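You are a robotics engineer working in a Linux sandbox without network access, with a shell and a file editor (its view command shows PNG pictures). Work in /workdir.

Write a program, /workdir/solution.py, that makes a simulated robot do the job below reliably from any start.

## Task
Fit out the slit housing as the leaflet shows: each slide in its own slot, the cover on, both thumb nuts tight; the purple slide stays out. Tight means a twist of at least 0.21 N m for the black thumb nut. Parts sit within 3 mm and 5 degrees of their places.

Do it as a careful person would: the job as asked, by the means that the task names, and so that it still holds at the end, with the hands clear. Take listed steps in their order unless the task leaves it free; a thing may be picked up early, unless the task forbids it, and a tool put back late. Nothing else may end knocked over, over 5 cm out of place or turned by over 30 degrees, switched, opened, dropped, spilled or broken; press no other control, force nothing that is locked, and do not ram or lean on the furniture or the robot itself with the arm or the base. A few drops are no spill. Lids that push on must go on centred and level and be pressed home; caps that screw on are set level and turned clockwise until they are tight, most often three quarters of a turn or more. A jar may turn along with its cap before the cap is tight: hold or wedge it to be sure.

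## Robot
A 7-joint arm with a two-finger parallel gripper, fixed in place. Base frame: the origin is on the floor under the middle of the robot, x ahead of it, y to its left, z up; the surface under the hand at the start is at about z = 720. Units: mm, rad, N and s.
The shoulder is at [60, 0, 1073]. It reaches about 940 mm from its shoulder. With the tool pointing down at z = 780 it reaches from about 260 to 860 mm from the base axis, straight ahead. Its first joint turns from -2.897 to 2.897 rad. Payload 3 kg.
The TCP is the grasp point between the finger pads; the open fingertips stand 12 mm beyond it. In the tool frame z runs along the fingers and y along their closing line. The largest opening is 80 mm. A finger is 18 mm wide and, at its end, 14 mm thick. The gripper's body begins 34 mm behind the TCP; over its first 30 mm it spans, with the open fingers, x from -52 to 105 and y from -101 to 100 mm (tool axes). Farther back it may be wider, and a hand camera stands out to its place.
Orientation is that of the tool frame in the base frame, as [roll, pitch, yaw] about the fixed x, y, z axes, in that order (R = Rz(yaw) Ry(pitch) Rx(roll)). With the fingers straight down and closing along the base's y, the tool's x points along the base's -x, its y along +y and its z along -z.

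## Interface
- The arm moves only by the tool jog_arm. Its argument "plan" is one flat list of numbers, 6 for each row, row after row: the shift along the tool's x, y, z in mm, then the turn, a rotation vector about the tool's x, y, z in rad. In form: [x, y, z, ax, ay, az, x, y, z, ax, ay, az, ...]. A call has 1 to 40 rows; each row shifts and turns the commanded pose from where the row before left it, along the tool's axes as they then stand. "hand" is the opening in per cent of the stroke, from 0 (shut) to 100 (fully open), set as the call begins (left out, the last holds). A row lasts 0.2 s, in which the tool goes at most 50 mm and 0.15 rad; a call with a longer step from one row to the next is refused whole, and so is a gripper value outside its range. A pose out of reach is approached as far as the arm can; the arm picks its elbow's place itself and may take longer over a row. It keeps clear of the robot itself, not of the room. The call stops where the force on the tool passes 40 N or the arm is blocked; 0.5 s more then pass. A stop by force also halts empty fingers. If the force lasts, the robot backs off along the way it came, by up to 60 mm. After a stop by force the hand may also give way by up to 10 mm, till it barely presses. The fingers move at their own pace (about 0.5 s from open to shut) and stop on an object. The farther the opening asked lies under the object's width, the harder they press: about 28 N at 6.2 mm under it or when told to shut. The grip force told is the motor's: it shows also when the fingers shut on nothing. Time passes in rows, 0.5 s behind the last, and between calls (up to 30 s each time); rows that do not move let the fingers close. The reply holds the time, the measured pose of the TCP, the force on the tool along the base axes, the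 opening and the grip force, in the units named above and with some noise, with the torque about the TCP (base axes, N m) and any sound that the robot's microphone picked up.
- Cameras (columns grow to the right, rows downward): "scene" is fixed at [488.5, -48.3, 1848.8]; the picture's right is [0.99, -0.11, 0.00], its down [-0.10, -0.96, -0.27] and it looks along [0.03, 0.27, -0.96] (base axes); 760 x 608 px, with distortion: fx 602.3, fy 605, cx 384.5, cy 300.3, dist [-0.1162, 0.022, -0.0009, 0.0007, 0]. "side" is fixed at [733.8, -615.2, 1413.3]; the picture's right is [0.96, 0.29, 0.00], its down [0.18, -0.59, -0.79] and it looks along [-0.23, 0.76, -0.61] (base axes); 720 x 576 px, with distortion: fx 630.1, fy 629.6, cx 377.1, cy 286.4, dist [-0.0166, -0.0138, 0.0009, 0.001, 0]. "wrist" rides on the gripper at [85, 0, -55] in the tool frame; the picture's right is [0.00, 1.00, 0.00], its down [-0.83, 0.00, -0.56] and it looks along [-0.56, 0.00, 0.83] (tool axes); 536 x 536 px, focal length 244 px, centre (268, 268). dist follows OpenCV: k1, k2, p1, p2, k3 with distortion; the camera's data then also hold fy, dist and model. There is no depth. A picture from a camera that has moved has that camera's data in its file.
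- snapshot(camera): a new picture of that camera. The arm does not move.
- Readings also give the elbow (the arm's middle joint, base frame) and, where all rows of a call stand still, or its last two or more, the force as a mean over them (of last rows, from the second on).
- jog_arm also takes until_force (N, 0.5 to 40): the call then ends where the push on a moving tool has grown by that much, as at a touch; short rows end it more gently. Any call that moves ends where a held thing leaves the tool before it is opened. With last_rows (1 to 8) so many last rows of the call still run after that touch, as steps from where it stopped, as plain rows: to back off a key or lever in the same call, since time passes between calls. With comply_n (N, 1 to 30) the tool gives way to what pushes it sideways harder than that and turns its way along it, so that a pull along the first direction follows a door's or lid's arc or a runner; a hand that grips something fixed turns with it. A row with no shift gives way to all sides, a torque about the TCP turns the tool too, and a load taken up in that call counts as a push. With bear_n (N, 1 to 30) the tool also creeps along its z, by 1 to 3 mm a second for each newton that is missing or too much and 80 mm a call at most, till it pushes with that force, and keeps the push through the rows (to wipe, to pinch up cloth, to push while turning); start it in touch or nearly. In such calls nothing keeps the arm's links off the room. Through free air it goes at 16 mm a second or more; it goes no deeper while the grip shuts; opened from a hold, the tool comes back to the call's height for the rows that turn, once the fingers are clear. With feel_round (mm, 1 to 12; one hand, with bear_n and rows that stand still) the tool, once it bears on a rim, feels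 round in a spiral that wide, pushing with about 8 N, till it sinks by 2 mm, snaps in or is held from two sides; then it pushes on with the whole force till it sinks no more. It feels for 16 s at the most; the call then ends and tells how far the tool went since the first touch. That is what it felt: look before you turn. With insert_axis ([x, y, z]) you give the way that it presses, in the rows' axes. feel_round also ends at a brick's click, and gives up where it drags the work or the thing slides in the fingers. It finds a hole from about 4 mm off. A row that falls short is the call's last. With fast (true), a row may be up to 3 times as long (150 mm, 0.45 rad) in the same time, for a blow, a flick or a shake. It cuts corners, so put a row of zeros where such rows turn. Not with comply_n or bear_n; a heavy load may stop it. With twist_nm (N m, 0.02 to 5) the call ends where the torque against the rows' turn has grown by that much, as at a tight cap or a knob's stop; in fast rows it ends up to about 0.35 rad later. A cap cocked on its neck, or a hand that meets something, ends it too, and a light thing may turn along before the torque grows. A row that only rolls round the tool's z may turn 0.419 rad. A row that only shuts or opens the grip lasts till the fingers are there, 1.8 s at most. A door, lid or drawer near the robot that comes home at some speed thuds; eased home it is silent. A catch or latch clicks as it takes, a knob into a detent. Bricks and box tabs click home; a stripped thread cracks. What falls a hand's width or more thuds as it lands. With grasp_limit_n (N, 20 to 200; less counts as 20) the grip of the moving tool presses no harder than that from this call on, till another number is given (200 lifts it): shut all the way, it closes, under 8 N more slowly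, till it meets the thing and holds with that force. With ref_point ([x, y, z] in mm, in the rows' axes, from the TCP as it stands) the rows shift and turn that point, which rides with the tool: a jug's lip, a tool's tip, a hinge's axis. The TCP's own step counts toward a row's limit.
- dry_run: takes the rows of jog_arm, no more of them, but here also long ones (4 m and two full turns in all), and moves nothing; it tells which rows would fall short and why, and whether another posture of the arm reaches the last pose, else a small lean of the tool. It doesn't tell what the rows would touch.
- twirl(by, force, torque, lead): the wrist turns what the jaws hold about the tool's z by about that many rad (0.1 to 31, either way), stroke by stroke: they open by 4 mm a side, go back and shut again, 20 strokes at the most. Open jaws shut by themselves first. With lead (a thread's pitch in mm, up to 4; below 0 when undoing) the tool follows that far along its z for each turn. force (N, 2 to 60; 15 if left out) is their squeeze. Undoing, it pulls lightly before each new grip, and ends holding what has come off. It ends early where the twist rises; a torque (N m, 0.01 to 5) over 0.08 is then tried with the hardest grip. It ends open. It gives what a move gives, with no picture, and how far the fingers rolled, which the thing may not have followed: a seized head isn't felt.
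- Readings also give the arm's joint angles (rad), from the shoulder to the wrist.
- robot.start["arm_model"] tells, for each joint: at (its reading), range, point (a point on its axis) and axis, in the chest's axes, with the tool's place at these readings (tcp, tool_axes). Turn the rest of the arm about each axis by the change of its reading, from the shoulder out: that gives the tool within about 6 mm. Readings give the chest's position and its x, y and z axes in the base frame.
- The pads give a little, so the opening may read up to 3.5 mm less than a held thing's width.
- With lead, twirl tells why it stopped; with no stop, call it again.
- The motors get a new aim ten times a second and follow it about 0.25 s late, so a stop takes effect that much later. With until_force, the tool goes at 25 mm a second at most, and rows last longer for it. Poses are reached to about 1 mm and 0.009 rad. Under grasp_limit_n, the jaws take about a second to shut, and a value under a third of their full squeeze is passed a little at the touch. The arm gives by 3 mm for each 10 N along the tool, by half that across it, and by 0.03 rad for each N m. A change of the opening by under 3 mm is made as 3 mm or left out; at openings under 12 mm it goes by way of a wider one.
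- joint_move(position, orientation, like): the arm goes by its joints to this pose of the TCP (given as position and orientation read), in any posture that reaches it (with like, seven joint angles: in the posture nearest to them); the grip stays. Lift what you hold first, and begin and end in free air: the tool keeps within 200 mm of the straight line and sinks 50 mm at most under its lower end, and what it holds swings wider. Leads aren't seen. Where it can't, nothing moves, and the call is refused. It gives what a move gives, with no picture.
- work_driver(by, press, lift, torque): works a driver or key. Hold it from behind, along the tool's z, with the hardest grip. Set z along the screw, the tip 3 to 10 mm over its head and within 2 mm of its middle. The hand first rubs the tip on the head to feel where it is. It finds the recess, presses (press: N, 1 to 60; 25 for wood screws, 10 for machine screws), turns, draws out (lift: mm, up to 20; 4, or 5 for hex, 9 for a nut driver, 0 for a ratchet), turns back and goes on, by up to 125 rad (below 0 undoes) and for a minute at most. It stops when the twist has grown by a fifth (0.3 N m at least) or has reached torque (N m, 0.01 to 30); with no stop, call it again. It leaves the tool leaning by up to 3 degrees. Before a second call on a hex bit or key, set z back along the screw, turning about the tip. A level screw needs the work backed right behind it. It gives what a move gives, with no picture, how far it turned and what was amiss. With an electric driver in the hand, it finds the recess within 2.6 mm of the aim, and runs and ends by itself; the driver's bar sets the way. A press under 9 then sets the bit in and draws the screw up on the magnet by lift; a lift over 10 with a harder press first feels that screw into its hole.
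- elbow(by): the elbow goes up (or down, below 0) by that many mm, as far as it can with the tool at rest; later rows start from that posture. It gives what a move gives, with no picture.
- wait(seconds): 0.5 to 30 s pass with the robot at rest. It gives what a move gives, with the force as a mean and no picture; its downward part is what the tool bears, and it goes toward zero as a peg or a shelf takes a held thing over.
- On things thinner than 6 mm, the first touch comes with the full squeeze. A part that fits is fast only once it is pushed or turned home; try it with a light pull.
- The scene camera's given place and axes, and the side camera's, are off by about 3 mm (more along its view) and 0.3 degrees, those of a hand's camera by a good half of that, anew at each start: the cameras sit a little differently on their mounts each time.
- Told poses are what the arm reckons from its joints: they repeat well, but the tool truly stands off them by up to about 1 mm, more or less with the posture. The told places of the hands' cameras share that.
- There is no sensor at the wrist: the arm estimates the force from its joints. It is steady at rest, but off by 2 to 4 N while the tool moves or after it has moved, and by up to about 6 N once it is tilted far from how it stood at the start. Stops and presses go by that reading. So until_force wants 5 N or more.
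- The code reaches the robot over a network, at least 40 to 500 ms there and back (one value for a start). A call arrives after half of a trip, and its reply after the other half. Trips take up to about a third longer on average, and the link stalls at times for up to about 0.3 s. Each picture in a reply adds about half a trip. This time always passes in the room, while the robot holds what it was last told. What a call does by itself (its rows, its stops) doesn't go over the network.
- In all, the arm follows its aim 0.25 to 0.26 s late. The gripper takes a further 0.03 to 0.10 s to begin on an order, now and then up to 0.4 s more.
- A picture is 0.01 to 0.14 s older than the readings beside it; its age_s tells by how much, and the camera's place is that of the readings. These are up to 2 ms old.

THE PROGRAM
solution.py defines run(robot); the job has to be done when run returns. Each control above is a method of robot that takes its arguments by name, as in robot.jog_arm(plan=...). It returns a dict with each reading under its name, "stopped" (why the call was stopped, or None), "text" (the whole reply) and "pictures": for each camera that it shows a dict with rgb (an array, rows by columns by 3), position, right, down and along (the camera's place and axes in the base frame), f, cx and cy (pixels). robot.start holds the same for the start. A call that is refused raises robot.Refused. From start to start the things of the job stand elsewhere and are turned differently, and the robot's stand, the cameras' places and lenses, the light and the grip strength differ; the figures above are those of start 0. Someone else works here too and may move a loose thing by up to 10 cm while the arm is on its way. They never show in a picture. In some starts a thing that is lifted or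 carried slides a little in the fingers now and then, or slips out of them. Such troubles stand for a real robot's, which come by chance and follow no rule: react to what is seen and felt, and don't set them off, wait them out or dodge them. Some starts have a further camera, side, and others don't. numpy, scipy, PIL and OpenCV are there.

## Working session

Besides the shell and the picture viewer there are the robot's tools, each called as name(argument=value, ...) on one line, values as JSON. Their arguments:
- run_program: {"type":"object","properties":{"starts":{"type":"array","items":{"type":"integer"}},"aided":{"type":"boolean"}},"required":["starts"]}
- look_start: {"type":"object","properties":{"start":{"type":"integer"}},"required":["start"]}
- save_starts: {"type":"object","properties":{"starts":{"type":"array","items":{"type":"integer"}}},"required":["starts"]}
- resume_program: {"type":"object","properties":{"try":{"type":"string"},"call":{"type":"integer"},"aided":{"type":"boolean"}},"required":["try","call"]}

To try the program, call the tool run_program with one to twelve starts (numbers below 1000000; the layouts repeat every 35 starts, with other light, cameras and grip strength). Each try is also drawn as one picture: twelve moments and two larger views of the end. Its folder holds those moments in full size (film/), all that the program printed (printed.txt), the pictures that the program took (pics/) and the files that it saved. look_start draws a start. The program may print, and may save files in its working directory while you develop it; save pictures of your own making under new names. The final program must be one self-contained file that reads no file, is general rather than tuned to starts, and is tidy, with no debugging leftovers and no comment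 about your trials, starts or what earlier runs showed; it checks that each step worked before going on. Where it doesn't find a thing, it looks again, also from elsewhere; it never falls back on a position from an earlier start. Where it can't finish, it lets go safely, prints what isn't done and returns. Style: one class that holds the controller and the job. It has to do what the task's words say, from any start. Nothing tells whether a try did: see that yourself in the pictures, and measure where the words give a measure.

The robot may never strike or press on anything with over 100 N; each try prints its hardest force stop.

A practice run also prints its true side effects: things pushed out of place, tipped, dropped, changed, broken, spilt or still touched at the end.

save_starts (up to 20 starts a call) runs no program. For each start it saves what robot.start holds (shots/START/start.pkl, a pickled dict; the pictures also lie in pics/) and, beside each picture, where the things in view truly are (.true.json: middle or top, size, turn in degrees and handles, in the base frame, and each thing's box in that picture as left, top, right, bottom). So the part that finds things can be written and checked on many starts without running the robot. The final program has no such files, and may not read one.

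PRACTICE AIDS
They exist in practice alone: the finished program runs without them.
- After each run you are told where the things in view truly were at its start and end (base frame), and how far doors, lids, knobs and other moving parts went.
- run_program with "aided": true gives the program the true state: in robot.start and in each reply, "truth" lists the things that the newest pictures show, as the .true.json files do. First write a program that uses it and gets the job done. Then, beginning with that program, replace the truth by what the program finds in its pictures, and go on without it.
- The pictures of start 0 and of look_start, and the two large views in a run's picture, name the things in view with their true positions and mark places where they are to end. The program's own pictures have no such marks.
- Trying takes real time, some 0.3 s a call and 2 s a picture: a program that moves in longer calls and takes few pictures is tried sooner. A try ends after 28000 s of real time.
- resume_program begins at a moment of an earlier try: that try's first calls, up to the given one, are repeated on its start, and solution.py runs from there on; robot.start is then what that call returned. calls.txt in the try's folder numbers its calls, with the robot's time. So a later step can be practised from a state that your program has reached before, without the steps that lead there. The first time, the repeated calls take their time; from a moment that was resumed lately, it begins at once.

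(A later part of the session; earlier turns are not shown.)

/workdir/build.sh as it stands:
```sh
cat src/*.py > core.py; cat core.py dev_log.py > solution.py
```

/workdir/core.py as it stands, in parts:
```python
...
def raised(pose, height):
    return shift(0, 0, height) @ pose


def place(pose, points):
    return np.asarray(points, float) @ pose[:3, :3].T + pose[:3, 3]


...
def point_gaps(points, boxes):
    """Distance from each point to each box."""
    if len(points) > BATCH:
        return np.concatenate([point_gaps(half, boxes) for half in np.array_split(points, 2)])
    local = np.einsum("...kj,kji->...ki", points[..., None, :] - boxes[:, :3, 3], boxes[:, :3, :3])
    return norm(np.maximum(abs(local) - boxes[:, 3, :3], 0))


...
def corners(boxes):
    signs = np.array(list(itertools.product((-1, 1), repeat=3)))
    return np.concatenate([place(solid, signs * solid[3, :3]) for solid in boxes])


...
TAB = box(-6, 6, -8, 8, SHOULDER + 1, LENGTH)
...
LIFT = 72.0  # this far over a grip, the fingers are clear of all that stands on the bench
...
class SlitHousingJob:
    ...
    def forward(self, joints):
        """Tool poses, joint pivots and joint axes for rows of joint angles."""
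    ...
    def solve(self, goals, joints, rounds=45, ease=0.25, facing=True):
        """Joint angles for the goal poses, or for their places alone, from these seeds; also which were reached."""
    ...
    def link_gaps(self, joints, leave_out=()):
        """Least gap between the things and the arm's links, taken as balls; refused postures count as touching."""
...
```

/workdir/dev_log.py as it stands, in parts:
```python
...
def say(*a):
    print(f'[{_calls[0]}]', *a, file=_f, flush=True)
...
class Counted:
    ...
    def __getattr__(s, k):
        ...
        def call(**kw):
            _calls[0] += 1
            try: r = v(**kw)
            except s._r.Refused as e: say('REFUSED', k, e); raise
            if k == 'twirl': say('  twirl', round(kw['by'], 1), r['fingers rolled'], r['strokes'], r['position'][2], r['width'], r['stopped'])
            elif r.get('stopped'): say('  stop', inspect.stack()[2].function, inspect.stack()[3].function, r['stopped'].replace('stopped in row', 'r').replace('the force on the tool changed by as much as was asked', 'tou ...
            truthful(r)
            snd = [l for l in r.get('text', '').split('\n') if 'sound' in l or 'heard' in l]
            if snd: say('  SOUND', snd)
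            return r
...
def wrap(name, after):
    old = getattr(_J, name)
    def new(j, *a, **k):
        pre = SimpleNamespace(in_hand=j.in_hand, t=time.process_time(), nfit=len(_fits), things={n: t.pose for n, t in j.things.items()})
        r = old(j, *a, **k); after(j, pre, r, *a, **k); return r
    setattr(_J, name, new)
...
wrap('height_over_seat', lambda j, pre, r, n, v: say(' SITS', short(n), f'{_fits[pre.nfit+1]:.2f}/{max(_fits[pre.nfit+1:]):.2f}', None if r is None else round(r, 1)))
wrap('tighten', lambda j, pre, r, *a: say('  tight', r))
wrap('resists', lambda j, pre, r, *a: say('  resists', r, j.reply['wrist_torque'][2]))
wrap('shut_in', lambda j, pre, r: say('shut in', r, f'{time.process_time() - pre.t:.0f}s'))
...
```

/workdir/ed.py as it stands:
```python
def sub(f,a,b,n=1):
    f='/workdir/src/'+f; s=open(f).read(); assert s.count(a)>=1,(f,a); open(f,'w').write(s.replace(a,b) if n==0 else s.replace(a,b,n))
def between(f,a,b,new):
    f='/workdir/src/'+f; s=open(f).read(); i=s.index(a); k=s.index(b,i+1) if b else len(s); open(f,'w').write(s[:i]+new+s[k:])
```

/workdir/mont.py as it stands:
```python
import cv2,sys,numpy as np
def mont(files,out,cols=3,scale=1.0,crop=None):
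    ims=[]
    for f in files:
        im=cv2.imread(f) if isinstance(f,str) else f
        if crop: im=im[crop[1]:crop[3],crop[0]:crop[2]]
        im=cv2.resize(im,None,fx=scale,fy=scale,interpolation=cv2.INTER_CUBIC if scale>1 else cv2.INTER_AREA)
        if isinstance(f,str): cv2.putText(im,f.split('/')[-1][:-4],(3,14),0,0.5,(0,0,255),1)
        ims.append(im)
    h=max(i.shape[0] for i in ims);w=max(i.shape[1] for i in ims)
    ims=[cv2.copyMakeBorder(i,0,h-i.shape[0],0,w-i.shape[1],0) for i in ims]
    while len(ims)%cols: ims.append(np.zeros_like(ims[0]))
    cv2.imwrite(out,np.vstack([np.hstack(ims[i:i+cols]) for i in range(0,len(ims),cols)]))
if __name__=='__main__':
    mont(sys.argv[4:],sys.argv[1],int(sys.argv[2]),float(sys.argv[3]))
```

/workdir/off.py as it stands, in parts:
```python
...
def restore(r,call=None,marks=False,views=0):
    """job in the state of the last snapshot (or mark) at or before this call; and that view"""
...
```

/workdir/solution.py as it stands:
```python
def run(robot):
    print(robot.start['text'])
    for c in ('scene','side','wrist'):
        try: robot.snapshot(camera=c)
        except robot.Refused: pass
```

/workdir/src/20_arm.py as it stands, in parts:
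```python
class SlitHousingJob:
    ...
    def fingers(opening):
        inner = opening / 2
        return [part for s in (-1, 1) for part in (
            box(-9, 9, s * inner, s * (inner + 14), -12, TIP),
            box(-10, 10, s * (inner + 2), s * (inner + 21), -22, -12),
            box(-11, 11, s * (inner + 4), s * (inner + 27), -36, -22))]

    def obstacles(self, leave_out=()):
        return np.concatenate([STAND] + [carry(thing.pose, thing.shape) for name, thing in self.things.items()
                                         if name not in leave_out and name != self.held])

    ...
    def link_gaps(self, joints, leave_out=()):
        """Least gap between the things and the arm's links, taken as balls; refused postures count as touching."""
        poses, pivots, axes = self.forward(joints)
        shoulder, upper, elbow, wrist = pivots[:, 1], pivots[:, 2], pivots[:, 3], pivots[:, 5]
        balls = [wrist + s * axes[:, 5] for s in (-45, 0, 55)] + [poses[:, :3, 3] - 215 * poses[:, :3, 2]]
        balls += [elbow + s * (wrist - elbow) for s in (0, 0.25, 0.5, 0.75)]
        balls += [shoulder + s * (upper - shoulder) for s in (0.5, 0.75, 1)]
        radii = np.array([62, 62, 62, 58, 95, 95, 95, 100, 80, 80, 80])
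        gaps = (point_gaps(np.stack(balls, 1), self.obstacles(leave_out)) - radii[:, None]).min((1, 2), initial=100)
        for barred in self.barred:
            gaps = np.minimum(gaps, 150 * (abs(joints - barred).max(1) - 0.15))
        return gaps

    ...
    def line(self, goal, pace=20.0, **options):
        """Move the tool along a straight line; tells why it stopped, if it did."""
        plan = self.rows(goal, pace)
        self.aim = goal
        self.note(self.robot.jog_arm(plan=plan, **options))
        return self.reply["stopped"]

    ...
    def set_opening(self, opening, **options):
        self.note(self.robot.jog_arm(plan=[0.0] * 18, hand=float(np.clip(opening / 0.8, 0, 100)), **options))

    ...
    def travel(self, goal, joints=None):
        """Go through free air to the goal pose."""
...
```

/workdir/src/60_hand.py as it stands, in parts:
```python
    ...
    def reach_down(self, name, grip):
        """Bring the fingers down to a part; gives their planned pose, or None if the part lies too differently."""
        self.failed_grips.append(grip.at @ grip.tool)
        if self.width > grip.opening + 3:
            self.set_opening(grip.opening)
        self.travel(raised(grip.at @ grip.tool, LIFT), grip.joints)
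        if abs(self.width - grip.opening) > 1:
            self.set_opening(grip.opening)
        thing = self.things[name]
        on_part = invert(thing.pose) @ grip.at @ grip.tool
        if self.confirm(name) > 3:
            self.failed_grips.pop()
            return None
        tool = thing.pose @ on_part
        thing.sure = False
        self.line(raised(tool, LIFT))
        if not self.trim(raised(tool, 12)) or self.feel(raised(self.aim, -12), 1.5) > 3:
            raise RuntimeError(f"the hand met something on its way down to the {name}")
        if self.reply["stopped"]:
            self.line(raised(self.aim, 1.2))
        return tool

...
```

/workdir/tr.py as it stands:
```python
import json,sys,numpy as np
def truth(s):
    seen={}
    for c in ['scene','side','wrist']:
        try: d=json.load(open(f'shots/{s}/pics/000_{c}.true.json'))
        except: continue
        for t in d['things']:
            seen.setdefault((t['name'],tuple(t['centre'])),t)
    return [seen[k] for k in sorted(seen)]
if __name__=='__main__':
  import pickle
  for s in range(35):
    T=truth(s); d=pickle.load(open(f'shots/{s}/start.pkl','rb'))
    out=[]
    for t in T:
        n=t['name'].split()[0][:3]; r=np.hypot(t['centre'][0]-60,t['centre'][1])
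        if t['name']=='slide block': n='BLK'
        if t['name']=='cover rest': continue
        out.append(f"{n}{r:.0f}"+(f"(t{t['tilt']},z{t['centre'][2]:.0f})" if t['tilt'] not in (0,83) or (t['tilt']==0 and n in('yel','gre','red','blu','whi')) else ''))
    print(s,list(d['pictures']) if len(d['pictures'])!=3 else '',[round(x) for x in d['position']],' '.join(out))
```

View /workdir/v/a.png

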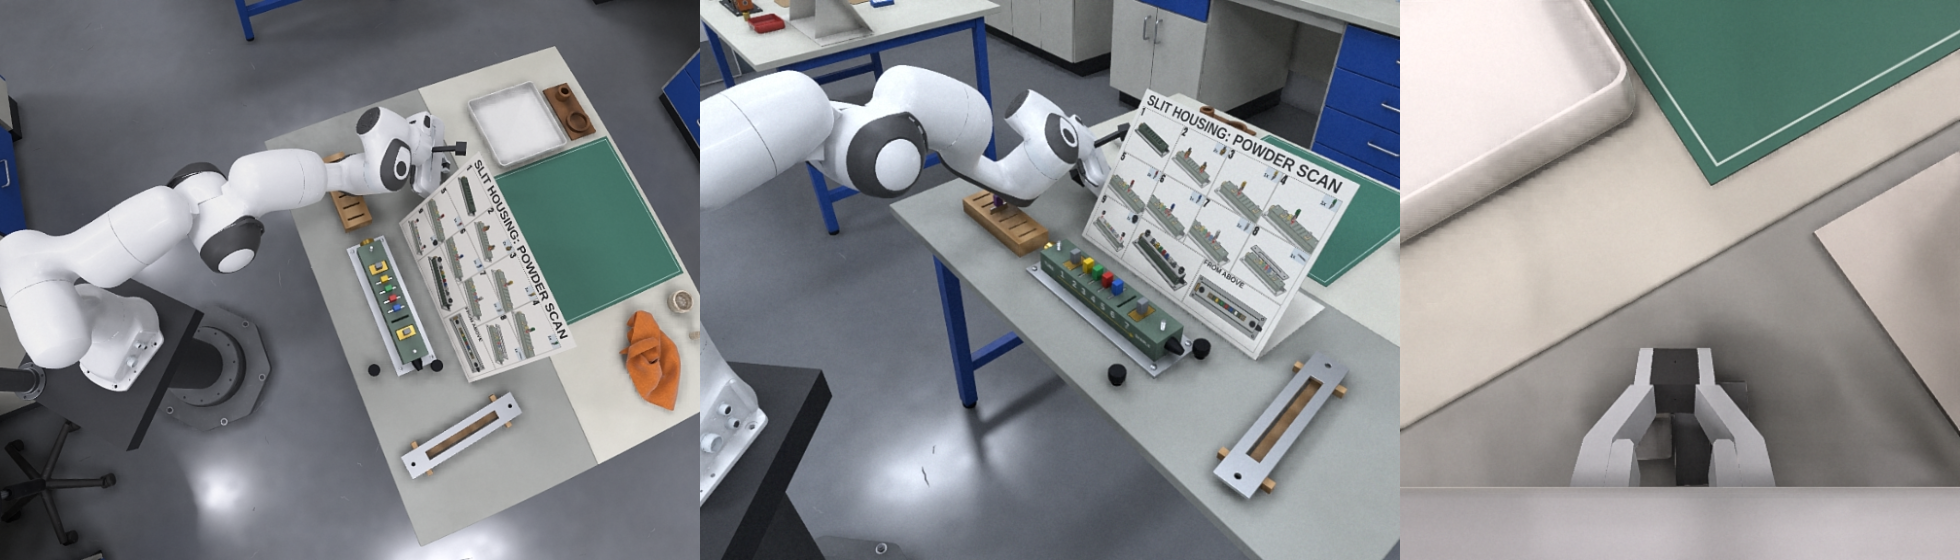

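```bash
cd /workdir && export OMP_NUM_THREADS=1 OPENBLAS_NUM_THREADS=1 && cat > t40.py <<'E'
from off import *
j,v=restore('041_start65',425)
q=np.array([[-0.621, 1.44, -0.105, 0.747, -0.901, 0.4, -1.667]])
P,pv,ax=j.forward(q); print(P[0,:3,3], j.link_gaps(q,['white']))
c=place(j.things['purple'].pose,corners([TAB]))
F=np.array([np.cross(ax[0,5],ax[0,4]),ax[0,5],ax[0,4]])
print((c-pv[0,5])@F.T)
print('pivots in that frame',(pv[0]-pv[0,5])@F.T, (P[0,:3,3]-pv[0,5])@F.T)
print(j.joints, j.solve(P[0],[j.joints],14,.1)[0])
E
python3 t40.py
```

```text
[ 739.93 -542.27  750.48] [12.36]
[[ 11.45 146.16  12.55]
 [  1.09 129.34  -1.07]
 [ 15.25 154.46  -0.59]
 [  4.89 137.64 -14.21]
 [  1.01 152.04  13.24]
 [ -9.35 135.22  -0.39]
 [  4.81 160.34   0.09]
 [ -5.55 143.51 -13.53]]
pivots in that frame [[ 146.88  185.54 -671.87]
 [ 146.88  185.54 -671.87]
 [  13.58   17.29 -439.99]
 [  51.24   64.69 -383.94]
 [   0.      0.      0.  ]
 [   0.      0.      0.  ]
 [ -39.31    0.07  132.86]] [ -0.39   0.1  224.98]
[-0.62  1.24 -0.08  0.95 -0.93  0.39 -1.69] [[-0.62  1.44 -0.1   0.75 -0.91  0.4  -1.66]]
```

```bash
cd /workdir && export OMP_NUM_THREADS=1 OPENBLAS_NUM_THREADS=1 && cat > /tmp/e.py <<'E'
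from ed import *
sub('20_arm.py','''        balls = [wrist + s * axes[:, 5] for s in (-45, 0, 55)] + [poses[:, :3, 3] - 215 * poses[:, :3, 2]]
        balls += [elbow + s * (wrist - elbow) for s in (0, 0.25, 0.5, 0.75)]
        balls += [shoulder + s * (upper - shoulder) for s in (0.5, 0.75, 1)]
        radii = np.array([62, 62, 62, 58, 95, 95, 95, 100, 80, 80, 80])
        gaps = (point_gaps(np.stack(balls, 1), self.obstacles(leave_out)) - radii[:, None]).min((1, 2), initial=100)
''','''        centres, radii = zip(
            (poses[:, :3, 3] - 215 * poses[:, :3, 2], 58),
            *[(wrist + s * axes[:, 5], 62) for s in (-45, 0, 45)],
            *[(wrist + 80 * axes[:, 5] - s * axes[:, 4], 56) for s in (0, 50)],
            *[(elbow + s * (wrist - elbow), 95 + 6 * s) for s in (0, 0.25, 0.5, 0.75)],
            *[(shoulder + s * (upper - shoulder), 80) for s in (0.5, 0.75, 1)])
        gaps = (point_gaps(np.stack(centres, 1), self.obstacles(leave_out)).min(2) - radii).min(1, initial=100)
''')
sub('60_hand.py','''        if self.width > grip.opening + 3:
            self.set_opening(grip.opening)
        self.travel(raised(grip.at @ grip.tool, LIFT), grip.joints)
        if abs(self.width - grip.opening) > 1:
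            self.set_opening(grip.opening)
''','''        above = raised(grip.at @ grip.tool, LIFT)
        opening = grip.opening or 70 * (self.gaps([above], self.fingers(70))[0] > 5)  # shut fingers would hide the part
        if self.width > opening + 3:
            self.set_opening(opening)
        self.travel(above, grip.joints)
        if abs(self.width - opening) > 1:
            self.set_opening(opening)
''')
sub('60_hand.py','''        self.line(raised(tool, LIFT))
''','''        if opening != grip.opening:
            self.set_opening(grip.opening)
        self.line(raised(tool, LIFT))
''')
E
PYTHONPATH=/workdir python3 /tmp/e.py; python3 - <<'E'
s=open('/workdir/dev_log.py').read()
s=s.replace("if 'sound' in l or 'heard' in l]","if 'sound' in l or 'heard' in l or 'leant' in l]")
s=s.replace("wrap('tighten', lambda j, pre, r, *a: say('  tight', r))","wrap('tighten', lambda j, pre, r, *a: say('  tight', r))\nwrap('lift', lambda j, pre, r: say('  lifted', j.reply['gripper_force'], j.width))")
open('/workdir/dev_log.py','w').write(s)
E
sh build.sh; python3 t40.py | head -1; awk -F'[][]' '$2>=66 && $2<=125 || $2>=295 && $2<=430' runs/041_start68/dev.txt | cut -c1-120
```

```text
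[ 739.93 -542.27  750.48] [-6.64]
[73]  confirm scas 0.65/0.65 moved 0.8 [-0.6 -0.4 -0. ]
[80]   grip 0.44/0.76 (-2.9,-0.7,4.4|1.3,7.1,-0.9) 
[87]   grip 0.57/0.76 (-0.3,0.2,-0.0|0.1,-0.1,0.0) 
[91]  laid down {'scas': ('(-330.0,120.0,0.0)', True)}
[91] PICK scas (-330.0,120.0,48.7) w12 o26 lean0 cost0.1 slant0
[97]  confirm scas 0.79/0.79 moved 1.8 [-0.  -1.3 -0. ]
[106]   grip 0.57/0.79 (-0.6,-0.2,-0.3|0.0,-0.1,-0.0) 
[106] INSERT scas lean0 cam-0.0 h0 cost0.0
[110]   housing 0.83/0.83 (-0.2,0.2,0.3|0.0,0.0,-0.0)
[110]   grip 0.56/0.79 (0.3,0.4,0.3|-0.1,0.0,0.1) 
[115]   caught True (-0.2,-0.6,-0.3|-0.1,0.2,0.1)
[116]   grip 0.44/0.67 (0.5,-0.4,0.0|0.1,0.1,-0.1) 
[116]   caught True (-0.6,-0.1,-0.3|-0.0,0.3,0.2)
[125]   housing 0.78/0.78 (0.1,0.0,0.2|-0.0,0.0,-0.1)
[125]  SITS scas 0.73/0.73 0.1
[125]  layover yell (242.6,6.5,1.5) 5s
[125] PICK yell (-90.1,-86.9,20.6) w16 o30 lean7 cost1.7 slant0
[295]  confirm blue 0.68/0.68 moved 1.0 [ 0.7 -0.7 -0. ]
[301]   grip 0.54/0.82 (-0.4,-0.1,0.5|0.0,0.1,-0.0) 
[308]   grip 0.51/0.79 (-0.1,0.1,-0.2|-0.0,0.0,0.0) 
[309]   stop feel lay_down r 11: the held thing left the tool 762.7 0.02
[309] SETBACK the blue slipped out of the fingers
[322]  find blue 0.66 (-273.0,172.7,3.0) t84
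[322]  looked round (-318.5,153.9,29.1)
[322] PICK blue (-301.5,143.6,18.7) w16 o30 lean34 cost2.1 slant0
[327]  confirm blue 0.57/0.57 moved 0.7 [-0.4  0.1 -0. ]
[336]   grip 0.34/0.91 (-0.2,-0.2,-0.1|-0.0,0.0,-0.1) 
[336] INSERT blue lean50 cam+0.8 h18 cost0.5
[337]   stop travel insert the held thing left the tool 862.7 0.15
[337]   SOUND ['heard: thud']
[337] SETBACK the blue slipped out of the fingers
[351]  find blue 0.71 (-383.6,178.0,0.7) t87
[351]  looked round (-397.2,139.4,131.8)
[351]  layover blue (-354.8,120.0,1.5) 6s
[351] PICK blue (-422.9,153.7,18.1) w24 o38 lean13 cost2.1 slant0
[356]  confirm blue 0.63/0.63 moved 2.2 [-0.3  1.2  0. ]
[362]   stop feel reach_down r 8: touch 741.7 0.18
[362] SETBACK the hand met something on its way down to the blue
[395]  find blue 0.76 (-383.5,175.9,4.7) t85
[395]  layover blue (-354.8,120.0,1.5) 5s
[395] PICK blue (-421.8,151.2,23.8) w24 o38 lean12 cost2.3 slant0
[402]  confirm blue 0.68/0.68 moved 0.4 [-0.1  0.3 -0. ]
[411]   grip 0.46/0.70 (-0.0,-0.1,0.5|0.4,-0.0,-0.1) 
[417]   stop travel lay_down the held thing left the tool 816.8 0.08
[417] SETBACK the blue slipped out of the fingers
[429]  find blue 0.64 (-340.1,114.5,1.5) t83
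[429]  looked round (-325.6,125.0,81.5)
[429] PICK blue (-385.5,88.0,22.1) w16 o30 lean38 cost1.8 slant0
```

run_program(starts=[57,66,69,70,71,72,73,74,75,76,77,78])

```text
start 57: the program ran to its end; ended at 1475 s after 653 calls; force stops 1, the hardest at 97 N; side effects: none; picture: runs/057_start57/film.png
truly, at the start (base frame, mm): yellow attenuator slide middle [482.0, 46.0, 727.0], turned 0.0 degrees; green nickel filter slide middle [607.0, 31.0, 728.0], turned -174.0 degrees; red divergence slit slide middle [647.0, 324.0, 725.0], turned -67.0 degrees; blue beam mask slide middle [443.0, 6.0, 725.0], turned 152.0 degrees; white scatter slit slide middle [463.0, 245.0, 725.0], turned 64.0 degrees; brass foil cassette middle [678.0, 160.0, 749.0], turned 166.0 degrees; brass foil cassette middle [457.0, 136.0, 749.0], turned -34.0 degrees; slotted cover middle [605.0, -439.0, 737.0], turned 15.0 degrees; black thumb nut middle [479.0, -129.0, 733.0], turned 74.0 degrees; black thumb nut middle [434.0, -236.0, 733.0], turned 35.0 degrees; purple pinhole slide middle [545.0, 241.0, 759.0], turned -90.0 degrees; slide block middle [545.0, 225.0, 736.0], turned -90.0 degrees
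truly, at the end (base frame, mm): yellow attenuator slide middle [545.0, -32.0, 766.0], turned -90.0 degrees; green nickel filter slide middle [545.0, -56.0, 766.0], turned 90.0 degrees; red divergence slit slide middle [545.0, -80.0, 766.0], turned 90.0 degrees; blue beam mask slide middle [545.0, -104.0, 766.0], turned 90.0 degrees; white scatter slit slide middle [545.0, -128.0, 766.0], turned 90.0 degrees; brass foil cassette middle [545.0, 1.0, 766.0], turned 91.0 degrees; brass foil cassette middle [545.0, -161.0, 766.0], turned -90.0 degrees; slotted cover middle [546.0, -80.0, 773.0], turned 90.0 degrees; black thumb nut middle [545.0, 48.0, 789.0], turned 116.0 degrees; black thumb nut middle [545.0, -208.0, 789.0], turned 22.0 degrees; leaflet middle [739.0, -110.0, 853.0], turned -90.0 degrees; purple pinhole slide middle [545.0, 241.0, 759.0], turned -90.0 degrees; slide block middle [545.0, 225.0, 736.0], turned -90.0 degrees
The slit housing is fitted out.

start 66: the program ran to its end; ended at 1660 s after 835 calls; force stops 0; side effects: none; picture: runs/057_start66/film.png
truly, at the start (base frame, mm): yellow attenuator slide middle [235.0, 702.0, 725.0], turned 62.0 degrees; green nickel filter slide middle [334.0, 623.0, 725.0], turned -73.0 degrees; red divergence slit slide middle [93.0, 517.0, 725.0], turned -40.0 degrees; blue beam mask slide middle [77.0, 467.0, 725.0], turned 159.0 degrees; white scatter slit slide middle [291.0, 505.0, 725.0], turned 67.0 degrees; brass foil cassette middle [261.0, 564.0, 749.0], turned 46.0 degrees; brass foil cassette middle [107.0, 665.0, 749.0], turned 129.0 degrees; slotted cover middle [700.0, 145.0, 737.0], turned 45.0 degrees; black thumb nut middle [538.0, 157.0, 733.0], turned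 -126.0 degrees; black thumb nut middle [380.0, 219.0, 733.0], turned 112.0 degrees; purple pinhole slide middle [180.0, 520.0, 759.0], turned -45.0 degrees; slide block middle [191.0, 509.0, 736.0], turned -45.0 degrees; leaflet middle [557.0, 412.0, 853.0], turned -46.0 degrees
truly, at the end (base frame, mm): yellow attenuator slide middle [373.0, 328.0, 766.0], turned -45.0 degrees; green nickel filter slide middle [390.0, 310.0, 766.0], turned 135.0 degrees; red divergence slit slide middle [406.0, 293.0, 766.0], turned 135.0 degrees; blue beam mask slide middle [423.0, 276.0, 766.0], turned 135.0 degrees; white scatter slit slide middle [441.0, 260.0, 766.0], turned -45.0 degrees; brass foil cassette middle [464.0, 236.0, 766.0], turned -45.0 degrees; brass foil cassette middle [349.0, 351.0, 766.0], turned -45.0 degrees; slotted cover middle [406.0, 294.0, 773.0], turned -45.0 degrees; black thumb nut middle [497.0, 203.0, 789.0], turned -87.0 degrees; black thumb nut middle [316.0, 384.0, 789.0], turned 158.0 degrees; leaflet middle [557.0, 412.0, 853.0], turned -46.0 degrees; purple pinhole slide middle [181.0, 522.0, 759.0], turned -46.0 degrees; slide block middle [192.0, 510.0, 736.0], turned -46.0 degrees; cover rest middle [700.0, 145.0, 727.0], turned -45.0 degrees
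Setback: the yellow slipped out of the fingers.
Setback: the yellow slipped out of the fingers.
Setback: the hand met something on its way down to the red.
Setback: the cover does not go in.
The slit housing is fitted out.

start 69: the program ran to its end; ended at 1364 s after 667 calls; force stops 0; side effects: none; picture: runs/057_start69/film.png
truly, at the start (base frame, mm): yellow attenuator slide middle [376.0, 563.0, 725.0], turned -28.0 degrees; green nickel filter slide middle [425.0, 415.0, 739.0], turned 105.0 degrees; red divergence slit slide middle [397.0, 221.0, 725.0], turned -153.0 degrees; blue beam mask slide middle [321.0, 309.0, 725.0], turned -164.0 degrees; white scatter slit slide middle [506.0, 174.0, 727.0], turned 45.0 degrees; brass foil cassette middle [444.0, 483.0, 749.0], turned -12.0 degrees; brass foil cassette middle [346.0, 726.0, 749.0], turned 90.0 degrees; slotted cover middle [794.0, 78.0, 737.0], turned 46.0 degrees; black thumb nut middle [836.0, -59.0, 733.0], turned -138.0 degrees; black thumb nut middle [904.0, 28.0, 733.0], turned -68.0 degrees; leaflet middle [661.0, 332.0, 853.0], turned -42.0 degrees; cover rest middle [794.0, 78.0, 727.0], turned -44.0 degrees
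truly, at the end (base frame, mm): yellow attenuator slide middle [479.0, 292.0, 766.0], turned 135.0 degrees; green nickel filter slide middle [496.0, 275.0, 766.0], turned 135.0 degrees; red divergence slit slide middle [513.0, 258.0, 766.0], turned 135.0 degrees; blue beam mask slide middle [529.0, 241.0, 766.0], turned 135.0 degrees; white scatter slit slide middle [547.0, 225.0, 766.0], turned 135.0 degrees; brass foil cassette middle [570.0, 201.0, 766.0], turned 135.0 degrees; brass foil cassette middle [455.0, 315.0, 766.0], turned 135.0 degrees; slotted cover middle [512.0, 258.0, 773.0], turned 135.0 degrees; black thumb nut middle [603.0, 168.0, 789.0], turned -18.0 degrees; black thumb nut middle [422.0, 349.0, 789.0], turned 93.0 degrees; leaflet middle [713.0, 305.0, 853.0], turned -41.0 degrees; purple pinhole slide middle [286.0, 485.0, 759.0], turned -45.0 degrees; slide block middle [297.0, 474.0, 736.0], turned -45.0 degrees
Setback: the cover is not where it was.
The slit housing is fitted out.

start 70: the program ran to its end; ended at 1349 s after 615 calls; force stops 0; side effects: none; picture: runs/057_start70/film.png
truly, at the start (base frame, mm): yellow attenuator slide middle [285.0, 546.0, 725.0], turned 3.0 degrees; green nickel filter slide middle [340.0, 248.0, 728.0], turned 48.0 degrees; red divergence slit slide middle [404.0, 175.0, 725.0], turned -108.0 degrees; blue beam mask slide middle [307.0, 277.0, 725.0], turned -100.0 degrees; white scatter slit slide middle [464.0, 559.0, 725.0], turned -84.0 degrees; brass foil cassette middle [412.0, 402.0, 749.0], turned -86.0 degrees; brass foil cassette middle [475.0, 462.0, 749.0], turned -25.0 degrees; slotted cover middle [831.0, 4.0, 737.0], turned 19.0 degrees; black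 thumb nut middle [597.0, 17.0, 733.0], turned 156.0 degrees; black thumb nut middle [465.0, 119.0, 733.0], turned 67.0 degrees; purple pinhole slide middle [286.0, 414.0, 759.0], turned -45.0 degrees; slide block middle [297.0, 403.0, 736.0], turned -45.0 degrees
truly, at the end (base frame, mm): yellow attenuator slide middle [479.0, 222.0, 766.0], turned -45.0 degrees; green nickel filter slide middle [496.0, 205.0, 766.0], turned -45.0 degrees; red divergence slit slide middle [513.0, 187.0, 766.0], turned 135.0 degrees; blue beam mask slide middle [529.0, 170.0, 766.0], turned 135.0 degrees; white scatter slit slide middle [546.0, 153.0, 766.0], turned 135.0 degrees; brass foil cassette middle [455.0, 245.0, 766.0], turned -45.0 degrees; brass foil cassette middle [570.0, 130.0, 766.0], turned 135.0 degrees; slotted cover middle [512.0, 187.0, 773.0], turned 135.0 degrees; black thumb nut middle [603.0, 97.0, 789.0], turned 173.0 degrees; black thumb nut middle [422.0, 278.0, 789.0], turned 178.0 degrees; leaflet middle [671.0, 303.0, 853.0], turned -45.0 degrees; purple pinhole slide middle [286.0, 414.0, 759.0], turned -45.0 degrees; slide block middle [297.0, 403.0, 736.0], turned -45.0 degrees
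Setback: the first nut is not where it was.
The slit housing is fitted out.

start 71: the program ran to its end; ended at 1283 s after 623 calls; force stops 0; side effects: none; picture: runs/057_start71/film.png
truly, at the start (base frame, mm): yellow attenuator slide middle [275.0, 544.0, 725.0], turned -71.0 degrees; green nickel filter slide middle [190.0, 380.0, 725.0], turned 61.0 degrees; red divergence slit slide middle [429.0, 329.0, 757.0], turned -123.0 degrees; blue beam mask slide middle [282.0, 297.0, 725.0], turned 84.0 degrees; white scatter slit slide middle [334.0, 512.0, 725.0], turned -33.0 degrees; brass foil cassette middle [142.0, 628.0, 749.0], turned 143.0 degrees; brass foil cassette middle [398.0, 578.0, 749.0], turned 66.0 degrees; slotted cover middle [737.0, 119.0, 737.0], turned 50.0 degrees; black thumb nut middle [501.0, 283.0, 733.0], turned -168.0 degrees; black thumb nut middle [764.0, 23.0, 733.0], turned 55.0 degrees; leaflet middle [600.0, 374.0, 853.0], turned -45.0 degrees; cover rest middle [737.0, 119.0, 727.0], turned -40.0 degrees; purple pinhole slide middle [215.0, 485.0, 759.0], turned -45.0 degrees; slide block middle [226.0, 474.0, 736.0], turned -45.0 degrees
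truly, at the end (base frame, mm): yellow attenuator slide middle [408.0, 292.0, 766.0], turned 135.0 degrees; green nickel filter slide middle [425.0, 275.0, 766.0], turned -45.0 degrees; red divergence slit slide middle [442.0, 258.0, 766.0], turned 135.0 degrees; blue beam mask slide middle [459.0, 241.0, 766.0], turned 135.0 degrees; white scatter slit slide middle [476.0, 224.0, 766.0], turned 135.0 degrees; brass foil cassette middle [384.0, 315.0, 766.0], turned -45.0 degrees; brass foil cassette middle [500.0, 201.0, 766.0], turned 135.0 degrees; slotted cover middle [442.0, 258.0, 773.0], turned 135.0 degrees; black thumb nut middle [351.0, 349.0, 789.0], turned -174.0 degrees; black thumb nut middle [532.0, 168.0, 789.0], turned -178.0 degrees; leaflet middle [600.0, 374.0, 853.0], turned -45.0 degrees; purple pinhole slide middle [215.0, 485.0, 759.0], turned -45.0 degrees; slide block middle [226.0, 474.0, 736.0], turned -45.0 degrees; cover rest middle [738.0, 118.0, 727.0], turned -41.0 degrees
Setback: the green slipped out of the fingers.
Setback: the blue slipped out of the fingers.
Setback: the blue slipped out of the fingers.
The slit housing is fitted out.

start 72: the program ran to its end; ended at 1379 s after 629 calls; force stops 0; side effects: none; picture: runs/057_start72/film.png
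truly, at the start (base frame, mm): yellow attenuator slide middle [333.0, 243.0, 725.0], turned 74.0 degrees; green nickel filter slide middle [327.0, 363.0, 732.0], turned 45.0 degrees; red divergence slit slide middle [79.0, 611.0, 725.0], turned 96.0 degrees; blue beam mask slide middle [373.0, 662.0, 725.0], turned -157.0 degrees; white scatter slit slide middle [426.0, 191.0, 725.0], turned -123.0 degrees; brass foil cassette middle [268.0, 681.0, 749.0], turned 83.0 degrees; brass foil cassette middle [175.0, 505.0, 749.0], turned -125.0 degrees; slotted cover middle [672.0, 125.0, 737.0], turned 51.0 degrees; black thumb nut middle [831.0, 163.0, 733.0], turned -95.0 degrees; black thumb nut middle [502.0, 133.0, 733.0], turned 103.0 degrees; purple pinhole slide middle [215.0, 556.0, 759.0], turned -45.0 degrees; slide block middle [226.0, 545.0, 736.0], turned -45.0 degrees
truly, at the end (base frame, mm): yellow attenuator slide middle [408.0, 362.0, 766.0], turned 135.0 degrees; green nickel filter slide middle [425.0, 346.0, 766.0], turned 135.0 degrees; red divergence slit slide middle [442.0, 329.0, 766.0], turned 135.0 degrees; blue beam mask slide middle [459.0, 312.0, 766.0], turned 135.0 degrees; white scatter slit slide middle [475.0, 294.0, 766.0], turned 135.0 degrees; brass foil cassette middle [385.0, 387.0, 766.0], turned 135.0 degrees; brass foil cassette middle [499.0, 272.0, 766.0], turned 135.0 degrees; slotted cover middle [442.0, 330.0, 773.0], turned 135.0 degrees; black thumb nut middle [532.0, 238.0, 789.0], turned -109.0 degrees; black thumb nut middle [351.0, 419.0, 789.0], turned 156.0 degrees; leaflet middle [553.0, 454.0, 853.0], turned -41.0 degrees; purple pinhole slide middle [215.0, 556.0, 759.0], turned -45.0 degrees; slide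 block middle [226.0, 545.0, 736.0], turned -45.0 degrees; cover rest middle [672.0, 125.0, 727.0], turned -39.0 degrees
The slit housing is fitted out.

start 73: the program ran to its end; ended at 1521 s after 633 calls; force stops 0; side effects: none; picture: runs/057_start73/film.png
truly, at the start (base frame, mm): yellow attenuator slide middle [352.0, 240.0, 725.0], turned 140.0 degrees; green nickel filter slide middle [151.0, 388.0, 725.0], turned -61.0 degrees; red divergence slit slide middle [265.0, 584.0, 725.0], turned 27.0 degrees; blue beam mask slide middle [310.0, 303.0, 727.0], turned 45.0 degrees; white scatter slit slide middle [239.0, 320.0, 725.0], turned -90.0 degrees; brass foil cassette middle [38.0, 527.0, 749.0], turned 54.0 degrees; brass foil cassette middle [359.0, 585.0, 749.0], turned -147.0 degrees; slotted cover middle [741.0, 107.0, 737.0], turned 56.0 degrees; black thumb nut middle [447.0, 169.0, 733.0], turned 111.0 degrees; black thumb nut middle [391.0, 194.0, 733.0], turned -48.0 degrees; purple pinhole slide middle [180.0, 520.0, 759.0], turned -45.0 degrees; slide block middle [191.0, 509.0, 736.0], turned -45.0 degrees; leaflet middle [560.0, 389.0, 853.0], turned -47.0 degrees
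truly, at the end (base frame, mm): yellow attenuator slide middle [373.0, 328.0, 766.0], turned 135.0 degrees; green nickel filter slide middle [389.0, 311.0, 766.0], turned 135.0 degrees; red divergence slit slide middle [407.0, 293.0, 766.0], turned 135.0 degrees; blue beam mask slide middle [424.0, 277.0, 766.0], turned 135.0 degrees; white scatter slit slide middle [441.0, 260.0, 766.0], turned 135.0 degrees; brass foil cassette middle [349.0, 351.0, 766.0], turned -45.0 degrees; brass foil cassette middle [464.0, 237.0, 766.0], turned -45.0 degrees; slotted cover middle [407.0, 293.0, 773.0], turned 135.0 degrees; black thumb nut middle [497.0, 203.0, 789.0], turned 173.0 degrees; black thumb nut middle [316.0, 384.0, 789.0], turned -2.0 degrees; leaflet middle [560.0, 389.0, 853.0], turned -47.0 degrees; purple pinhole slide middle [180.0, 520.0, 759.0], turned -45.0 degrees; slide block middle [191.0, 509.0, 736.0], turned -45.0 degrees
The slit housing is fitted out.

start 74: the program ran to its end; ended at 2302 s after 976 calls; force stops 0; side effects: none; picture: runs/057_start74/film.png
truly, at the start (base frame, mm): yellow attenuator slide middle [318.0, 607.0, 728.0], turned -135.0 degrees; green nickel filter slide middle [316.0, 802.0, 725.0], turned -59.0 degrees; red divergence slit slide middle [33.0, 722.0, 725.0], turned 109.0 degrees; blue beam mask slide middle [222.0, 780.0, 725.0], turned 124.0 degrees; white scatter slit slide middle [219.0, 528.0, 728.0], turned 10.0 degrees; brass foil cassette middle [160.0, 566.0, 749.0], turned 173.0 degrees; brass foil cassette middle [274.0, 680.0, 749.0], turned 11.0 degrees; slotted cover middle [682.0, 303.0, 737.0], turned 41.0 degrees; black thumb nut middle [502.0, 423.0, 733.0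], turned 57.0 degrees; black thumb nut middle [405.0, 343.0, 733.0], turned 3.0 degrees; purple pinhole slide middle [126.0, 715.0, 759.0], turned -44.0 degrees; slide block middle [138.0, 704.0, 736.0], turned -44.0 degrees
truly, at the end (base frame, mm): yellow attenuator slide middle [337.0, 505.0, 766.0], turned 135.0 degrees; green nickel filter slide middle [354.0, 487.0, 766.0], turned 135.0 degrees; red divergence slit slide middle [372.0, 471.0, 766.0], turned -45.0 degrees; blue beam mask slide middle [388.0, 453.0, 766.0], turned 135.0 degrees; white scatter slit slide middle [405.0, 436.0, 766.0], turned 135.0 degrees; brass foil cassette middle [314.0, 528.0, 766.0], turned 135.0 degrees; brass foil cassette middle [429.0, 412.0, 766.0], turned 135.0 degrees; slotted cover middle [371.0, 470.0, 773.0], turned -45.0 degrees; black thumb nut middle [462.0, 380.0, 789.0], turned 3.0 degrees; black thumb nut middle [281.0, 561.0, 789.0], turned 37.0 degrees; leaflet middle [529.0, 586.0, 853.0], turned -45.0 degrees; purple pinhole slide middle [126.0, 715.0, 759.0], turned -44.0 degrees; slide block middle [138.0, 704.0, 736.0], turned -44.0 degrees
Setback: the yellow slipped out of the fingers.
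Setback: the yellow slipped out of the fingers.
Setback: the green slipped out of the fingers.
Setback: the green slipped out of the fingers.
Setback: the red slipped out of the fingers.
The slit housing is fitted out.

start 75: the program ran to its end; ended at 1525 s after 755 calls; force stops 0; side effects: none; picture: runs/057_start75/film.png
truly, at the start (base frame, mm): yellow attenuator slide middle [796.0, 186.0, 725.0], turned 53.0 degrees; green nickel filter slide middle [753.0, 314.0, 725.0], turned -80.0 degrees; red divergence slit slide middle [552.0, 278.0, 725.0], turned -34.0 degrees; blue beam mask slide middle [743.0, 99.0, 725.0], turned 26.0 degrees; white scatter slit slide middle [566.0, 42.0, 725.0], turned -101.0 degrees; brass foil cassette middle [569.0, 331.0, 749.0], turned 9.0 degrees; brass foil cassette middle [890.0, 214.0, 749.0], turned -20.0 degrees; slotted cover middle [721.0, -470.0, 737.0], turned 12.0 degrees; black thumb nut middle [569.0, -180.0, 733.0], turned 29.0 degrees; black thumb nut middle [543.0, -128.0, 733.0], turned -174.0 degrees; purple pinhole slide middle [645.0, 191.0, 759.0], turned -90.0 degrees; slide block middle [645.0, 175.0, 736.0], turned -90.0 degrees
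truly, at the end (base frame, mm): yellow attenuator slide middle [645.0, -82.0, 766.0], turned 90.0 degrees; green nickel filter slide middle [645.0, -106.0, 766.0], turned 90.0 degrees; red divergence slit slide middle [645.0, -130.0, 766.0], turned -90.0 degrees; blue beam mask slide middle [644.0, -154.0, 766.0], turned 90.0 degrees; white scatter slit slide middle [646.0, -178.0, 766.0], turned 90.0 degrees; brass foil cassette middle [645.0, -49.0, 766.0], turned -91.0 degrees; brass foil cassette middle [645.0, -212.0, 766.0], turned 90.0 degrees; slotted cover middle [645.0, -130.0, 773.0], turned 90.0 degrees; black thumb nut middle [645.0, -258.0, 789.0], turned 135.0 degrees; black thumb nut middle [645.0, -2.0, 789.0], turned -127.0 degrees; leaflet middle [795.0, -167.0, 853.0], turned -89.0 degrees; purple pinhole slide middle [645.0, 191.0, 759.0], turned -90.0 degrees; slide block middle [645.0, 175.0, 736.0], turned -90.0 degrees; cover rest middle [720.0, -470.0, 727.0], turned -78.0 degrees
Setback: the yellow slipped out of the fingers.
Setback: the green slipped out of the fingers.
Setback: the red slipped out of the fingers.
The slit housing is fitted out.

start 76: the program ran to its end; ended at 1174 s after 707 calls; force stops 0; side effects: op nut1 on the floor; picture: runs/057_start76/film.png
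truly, at the start (base frame, mm): yellow attenuator slide middle [279.0, 446.0, 725.0], turned -111.0 degrees; green nickel filter slide middle [497.0, 571.0, 725.0], turned 156.0 degrees; red divergence slit slide middle [485.0, 413.0, 727.0], turned -45.0 degrees; blue beam mask slide middle [211.0, 515.0, 725.0], turned -37.0 degrees; white scatter slit slide middle [385.0, 322.0, 725.0], turned -108.0 degrees; brass foil cassette middle [331.0, 390.0, 749.0], turned 64.0 degrees; brass foil cassette middle [454.0, 503.0, 749.0], turned -32.0 degrees; slotted cover middle [884.0, 116.0, 737.0], turned 44.0 degrees; black thumb nut middle [928.0, -63.0, 733.0], turned -19.0 degrees; black thumb nut middle [529.0, 227.0, 733.0], turned 142.0 degrees; purple pinhole slide middle [356.0, 485.0, 759.0], turned -45.0 degrees; slide block middle [368.0, 474.0, 736.0], turned -45.0 degrees
truly, at the end (base frame, mm): yellow attenuator slide middle [549.0, 292.0, 766.0], turned 135.0 degrees; green nickel filter slide middle [567.0, 275.0, 766.0], turned 135.0 degrees; red divergence slit slide middle [583.0, 258.0, 766.0], turned 135.0 degrees; blue beam mask slide middle [600.0, 242.0, 766.0], turned 135.0 degrees; white scatter slit slide middle [618.0, 224.0, 766.0], turned 135.0 degrees; brass foil cassette middle [526.0, 315.0, 766.0], turned 135.0 degrees; brass foil cassette middle [641.0, 200.0, 766.0], turned -45.0 degrees; slotted cover middle [584.0, 258.0, 773.0], turned 135.0 degrees; black thumb nut middle [928.0, -63.0, 733.0], turned -19.0 degrees; black thumb nut middle [1022.0, -1771.0, 14.0], turned 122.0 degrees; leaflet middle [741.0, 374.0, 853.0], turned -45.0 degrees; purple pinhole slide middle [356.0, 485.0, 759.0], turned -45.0 degrees;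 slide block middle [368.0, 474.0, 736.0], turned -45.0 degrees; cover rest middle [885.0, 116.0, 727.0], turned -46.0 degrees
Setback: the first nut slipped out of the fingers.
Setback: the first nut slipped out of the fingers.
Setback: the hand was caught on its way up.
Setback: the first nut slipped out of the fingers.
Setback: the first nut slipped out of the fingers.
Setback: the first nut was not found.
Setback: the first nut was not found.
Setback: the first nut was not found.
Not done: first nut, second nut.

start 77: the program ran to its end; ended at 1339 s after 579 calls; force stops 0; side effects: none; picture: runs/057_start77/film.png
truly, at the start (base frame, mm): yellow attenuator slide middle [312.0, 413.0, 725.0], turned -70.0 degrees; green nickel filter slide middle [256.0, 656.0, 725.0], turned 4.0 degrees; red divergence slit slide middle [457.0, 617.0, 725.0], turned 143.0 degrees; blue beam mask slide middle [442.0, 497.0, 749.0], turned 54.0 degrees; white scatter slit slide middle [171.0, 547.0, 725.0], turned -131.0 degrees; brass foil cassette middle [250.0, 476.0, 749.0], turned 124.0 degrees; brass foil cassette middle [407.0, 334.0, 749.0], turned -112.0 degrees; slotted cover middle [861.0, 107.0, 737.0], turned 29.0 degrees; black thumb nut middle [499.0, 245.0, 733.0], turned 84.0 degrees; black thumb nut middle [587.0, 167.0, 733.0], turned 82.0 degrees; purple pinhole slide middle [339.0, 526.0, 759.0], turned -36.0 degrees; slide block middle [352.0, 516.0, 736.0], turned -36.0 degrees; leaflet middle [705.0, 381.0, 853.0], turned -50.0 degrees
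truly, at the end (base frame, mm): yellow attenuator slide middle [514.0, 327.0, 766.0], turned 135.0 degrees; green nickel filter slide middle [531.0, 311.0, 766.0], turned -45.0 degrees; red divergence slit slide middle [548.0, 294.0, 766.0], turned 135.0 degrees; blue beam mask slide middle [565.0, 277.0, 766.0], turned -45.0 degrees; white scatter slit slide middle [582.0, 260.0, 766.0], turned 135.0 degrees; brass foil cassette middle [491.0, 351.0, 766.0], turned -45.0 degrees; brass foil cassette middle [605.0, 235.0, 766.0], turned 135.0 degrees; slotted cover middle [549.0, 293.0, 773.0], turned 135.0 degrees; black thumb nut middle [457.0, 384.0, 789.0], turned 81.0 degrees; black thumb nut middle [639.0, 203.0, 789.0], turned 119.0 degrees; leaflet middle [705.0, 381.0, 853.0], turned -50.0 degrees; purple pinhole slide middle [338.0, 526.0, 759.0], turned -36.0 degrees; slide block middle [351.0, 516.0, 736.0], turned -36.0 degrees
The slit housing is fitted out.

start 78: the program ran to its end; ended at 1422 s after 659 calls; force stops 0; side effects: none; picture: runs/057_start78/film.png
truly, at the start (base frame, mm): yellow attenuator slide middle [182.0, 533.0, 728.0], turned 94.0 degrees; green nickel filter slide middle [193.0, 475.0, 725.0], turned 5.0 degrees; red divergence slit slide middle [308.0, 663.0, 729.0], turned -143.0 degrees; blue beam mask slide middle [-37.0, 776.0, 725.0], turned 43.0 degrees; white scatter slit slide middle [293.0, 534.0, 727.0], turned 90.0 degrees; brass foil cassette middle [-71.0, 692.0, 749.0], turned -160.0 degrees; brass foil cassette middle [17.0, 692.0, 749.0], turned -93.0 degrees; slotted cover middle [594.0, 644.0, 737.0], turned 104.0 degrees; black thumb nut middle [406.0, 517.0, 733.0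], turned -62.0 degrees; black thumb nut middle [439.0, 629.0, 733.0], turned -160.0 degrees; leaflet middle [260.0, 789.0, 853.0], turned 0.0 degrees
truly, at the end (base frame, mm): yellow attenuator slide middle [182.0, 595.0, 766.0], turned 180.0 degrees; green nickel filter slide middle [206.0, 595.0, 766.0], turned 180.0 degrees; red divergence slit slide middle [230.0, 595.0, 766.0], turned 180.0 degrees; blue beam mask slide middle [254.0, 595.0, 766.0], turned 180.0 degrees; white scatter slit slide middle [279.0, 596.0, 766.0], turned 180.0 degrees; brass foil cassette middle [149.0, 595.0, 766.0], turned -1.0 degrees; brass foil cassette middle [312.0, 595.0, 766.0], turned -180.0 degrees; slotted cover middle [231.0, 595.0, 773.0], turned -180.0 degrees; black thumb nut middle [102.0, 595.0, 789.0], turned 25.0 degrees; black thumb nut middle [358.0, 595.0, 789.0], turned 164.0 degrees; leaflet middle [258.0, 805.0, 853.0], turned 3.0 degrees; purple pinhole slide middle [-91.0, 595.0, 759.0], turned 0.0 degrees; slide block middle [-75.0, 595.0, 736.0], turned 0.0 degrees
The slit housing is fitted out.
```

```bash
cd /workdir; python3 s.py 057 | sed -E 's/ t[0-9]+s?//g; s/:w[0-9]+//g'; grep -H "passed its limit\|blocked" runs/057*/dev.txt | sed 's/the force on the tool passed its limit at//; s/runs.//; s/.dev.txt//' | cut -c1-120
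```

```text
057_start57 fcasL5>f scas> yellL10v yellL28 yellL38>f greeL4v greeL28 greeL28>e redL33>e blueL43 blueL48 blueL48>f whitL22v whitL43>f cove> fnut> R R snut> R R END 10 cpu 74s clock 1474s
057_start66 fcas> scas> yellL2 [118 yellow SLIP] yellL2 [154 yellow SLIP] yellL28>e greeL7v greeL53>f redL2 [281 hand met something on its way down to red] redL8v redL53>f blueL48>f whitL7S12v whitL43>f coveL15>fxxxxxxxxxxxv [573 cover does not go in] find:cover=0.28@584 cove> fnut> R r R snut> R R END 10 cpu 111s clock 1660s
057_start69 leaflet(57.5,60.1,-0.0)3 fcas fcas> scasL5>f yellL2v yellL53>f greeL25S44v? greeL53>f redL38>e blueL48>f whitL9v whitL43>f cove [398 cover is not where it was] coveL20>f fnutL20>f R R snut> R R END 10 cpu 161s clock 1364s
057_start70 fcas> scasL20>f yellL43>f greeL2v greeL43>f redL48>f blueL48>f whitL2v whitL38>f cove> fnut [386 first nut is not where it was] fnut> R R snut> R R END 10 cpu 68s clock 1348s
057_start71 fcas> scas> yellL7v yellL28>e greeL2v greeL53 [186 green SLIP] greeL28>e redL2>f blueL7 [287 blue SLIP] blueL48>f [325 blue SLIP] whitL2v whitL38>f coveL15>f fnutL5>f R snut> R R END 10 cpu 81s clock 1283s
057_start72 leaflet(-2.2,70.4,-0.0)4 fcas> scas> yellL33v yellL28>e greeL10v greeL48>f redL38>e blueL33S24v blueL48>f whitL43>f cove> fnut> R R snut> R R END 10 cpu 84s clock 1379s
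057_start73 leaflet(38.3,80.3,-0.0)-2 fcas> scas> yellL2v yellL28>e greeL53>f redL3v redL53>f blueL2v blueL43>f whitL38>fx cove> SITS0.59/0.59,1.5@432 fnut> R R snut> r R END 10 cpu 86s clock 1520s
057_start74 fcas> scas> yellL2 [114 yellow SLIP] yellL5 [138 yellow SLIP] [165 SHOVED yell (-186.7,59.3,24.0) [1. 0.] 44 lean0] yellL1v yellL28>e [273 SHOVED gree (-242.4,217.8,22.1) [-0.9 -0.5] 88 l] [300 SHOVED gree (-290.5,153.1,18.3) [-1.  0.] 44 lea] greeL18v greeL28>e [364 green SLIP] greeL2 [419 green SLIP] greeL2v greeL28>e redL7 [510 thud] [510 red SLIP] redL11v redL33>e blueL12v blueL43>f whitL16 whitL16v whitL38>f coveL15>fx fnut> r R R snut> R R END 10 cpu 234s clock 2302s
057_start75 leaflet(39.0,52.8,-0.0)1 fcas> scasL30>f slow21s yellL2 [124 yellow SLIP] yellL2v yellL53>f greeL38 [223 green SLIP] greeL38>f redL2 [294 red SLIP] redL38>e blueL7v blueL38>f whitL7v whitL38>fx coveL10>fxx SITS0.54/0.54,1.5@535 fnut> R R snut> R R END 10 cpu 149s clock 1524s
057_start76 fcas> scas> yellL28>e greeL48>f redL10v redL48>f blueL28>e whitL43>f coveL30>f fnut [362 first nut SLIP] fnutL47 [391 first nut SLIP] fnutL15 [421 first nut SLIP] fnutL16 [481 first nut SLIP] [482 thud, thud] find:fnut=0.12@495 find:fnut=0.30@526 find:fnut=0.27@560 [560 first nut was not found] find:fnut=0.12@570 find:fnut=0.21@601 find:fnut=0.35@635 [635 first nut was not found] find:fnut=0.26@669 find:fnut=0.32@703 [703 first nut was not found] END 8 cpu 97s clock 1173s
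057_start77 leaflet(40.5,76.8,-0.0)-5 fcas> scas> yellL28 yellL28>exx greeL28>e redL53>f blueL2>f whitL43>fx coveL35>f fnut> R R snut> R R END 10 cpu 53s clock 1338s
057_start78 fcas> scas> yellL5v yellL28>e greeL2v greeL48>f redL4S36v redL53>f blueL3v blueL48>f whitL2v whitL43>f coveL30>f SITS0.45/0.47,1.5@448 fnut> R R snut> R R END 10 cpu 118s clock 1421s
057_start57:[470]   stop feel insert r 10:  97 N (the re 800.6 0.02
```

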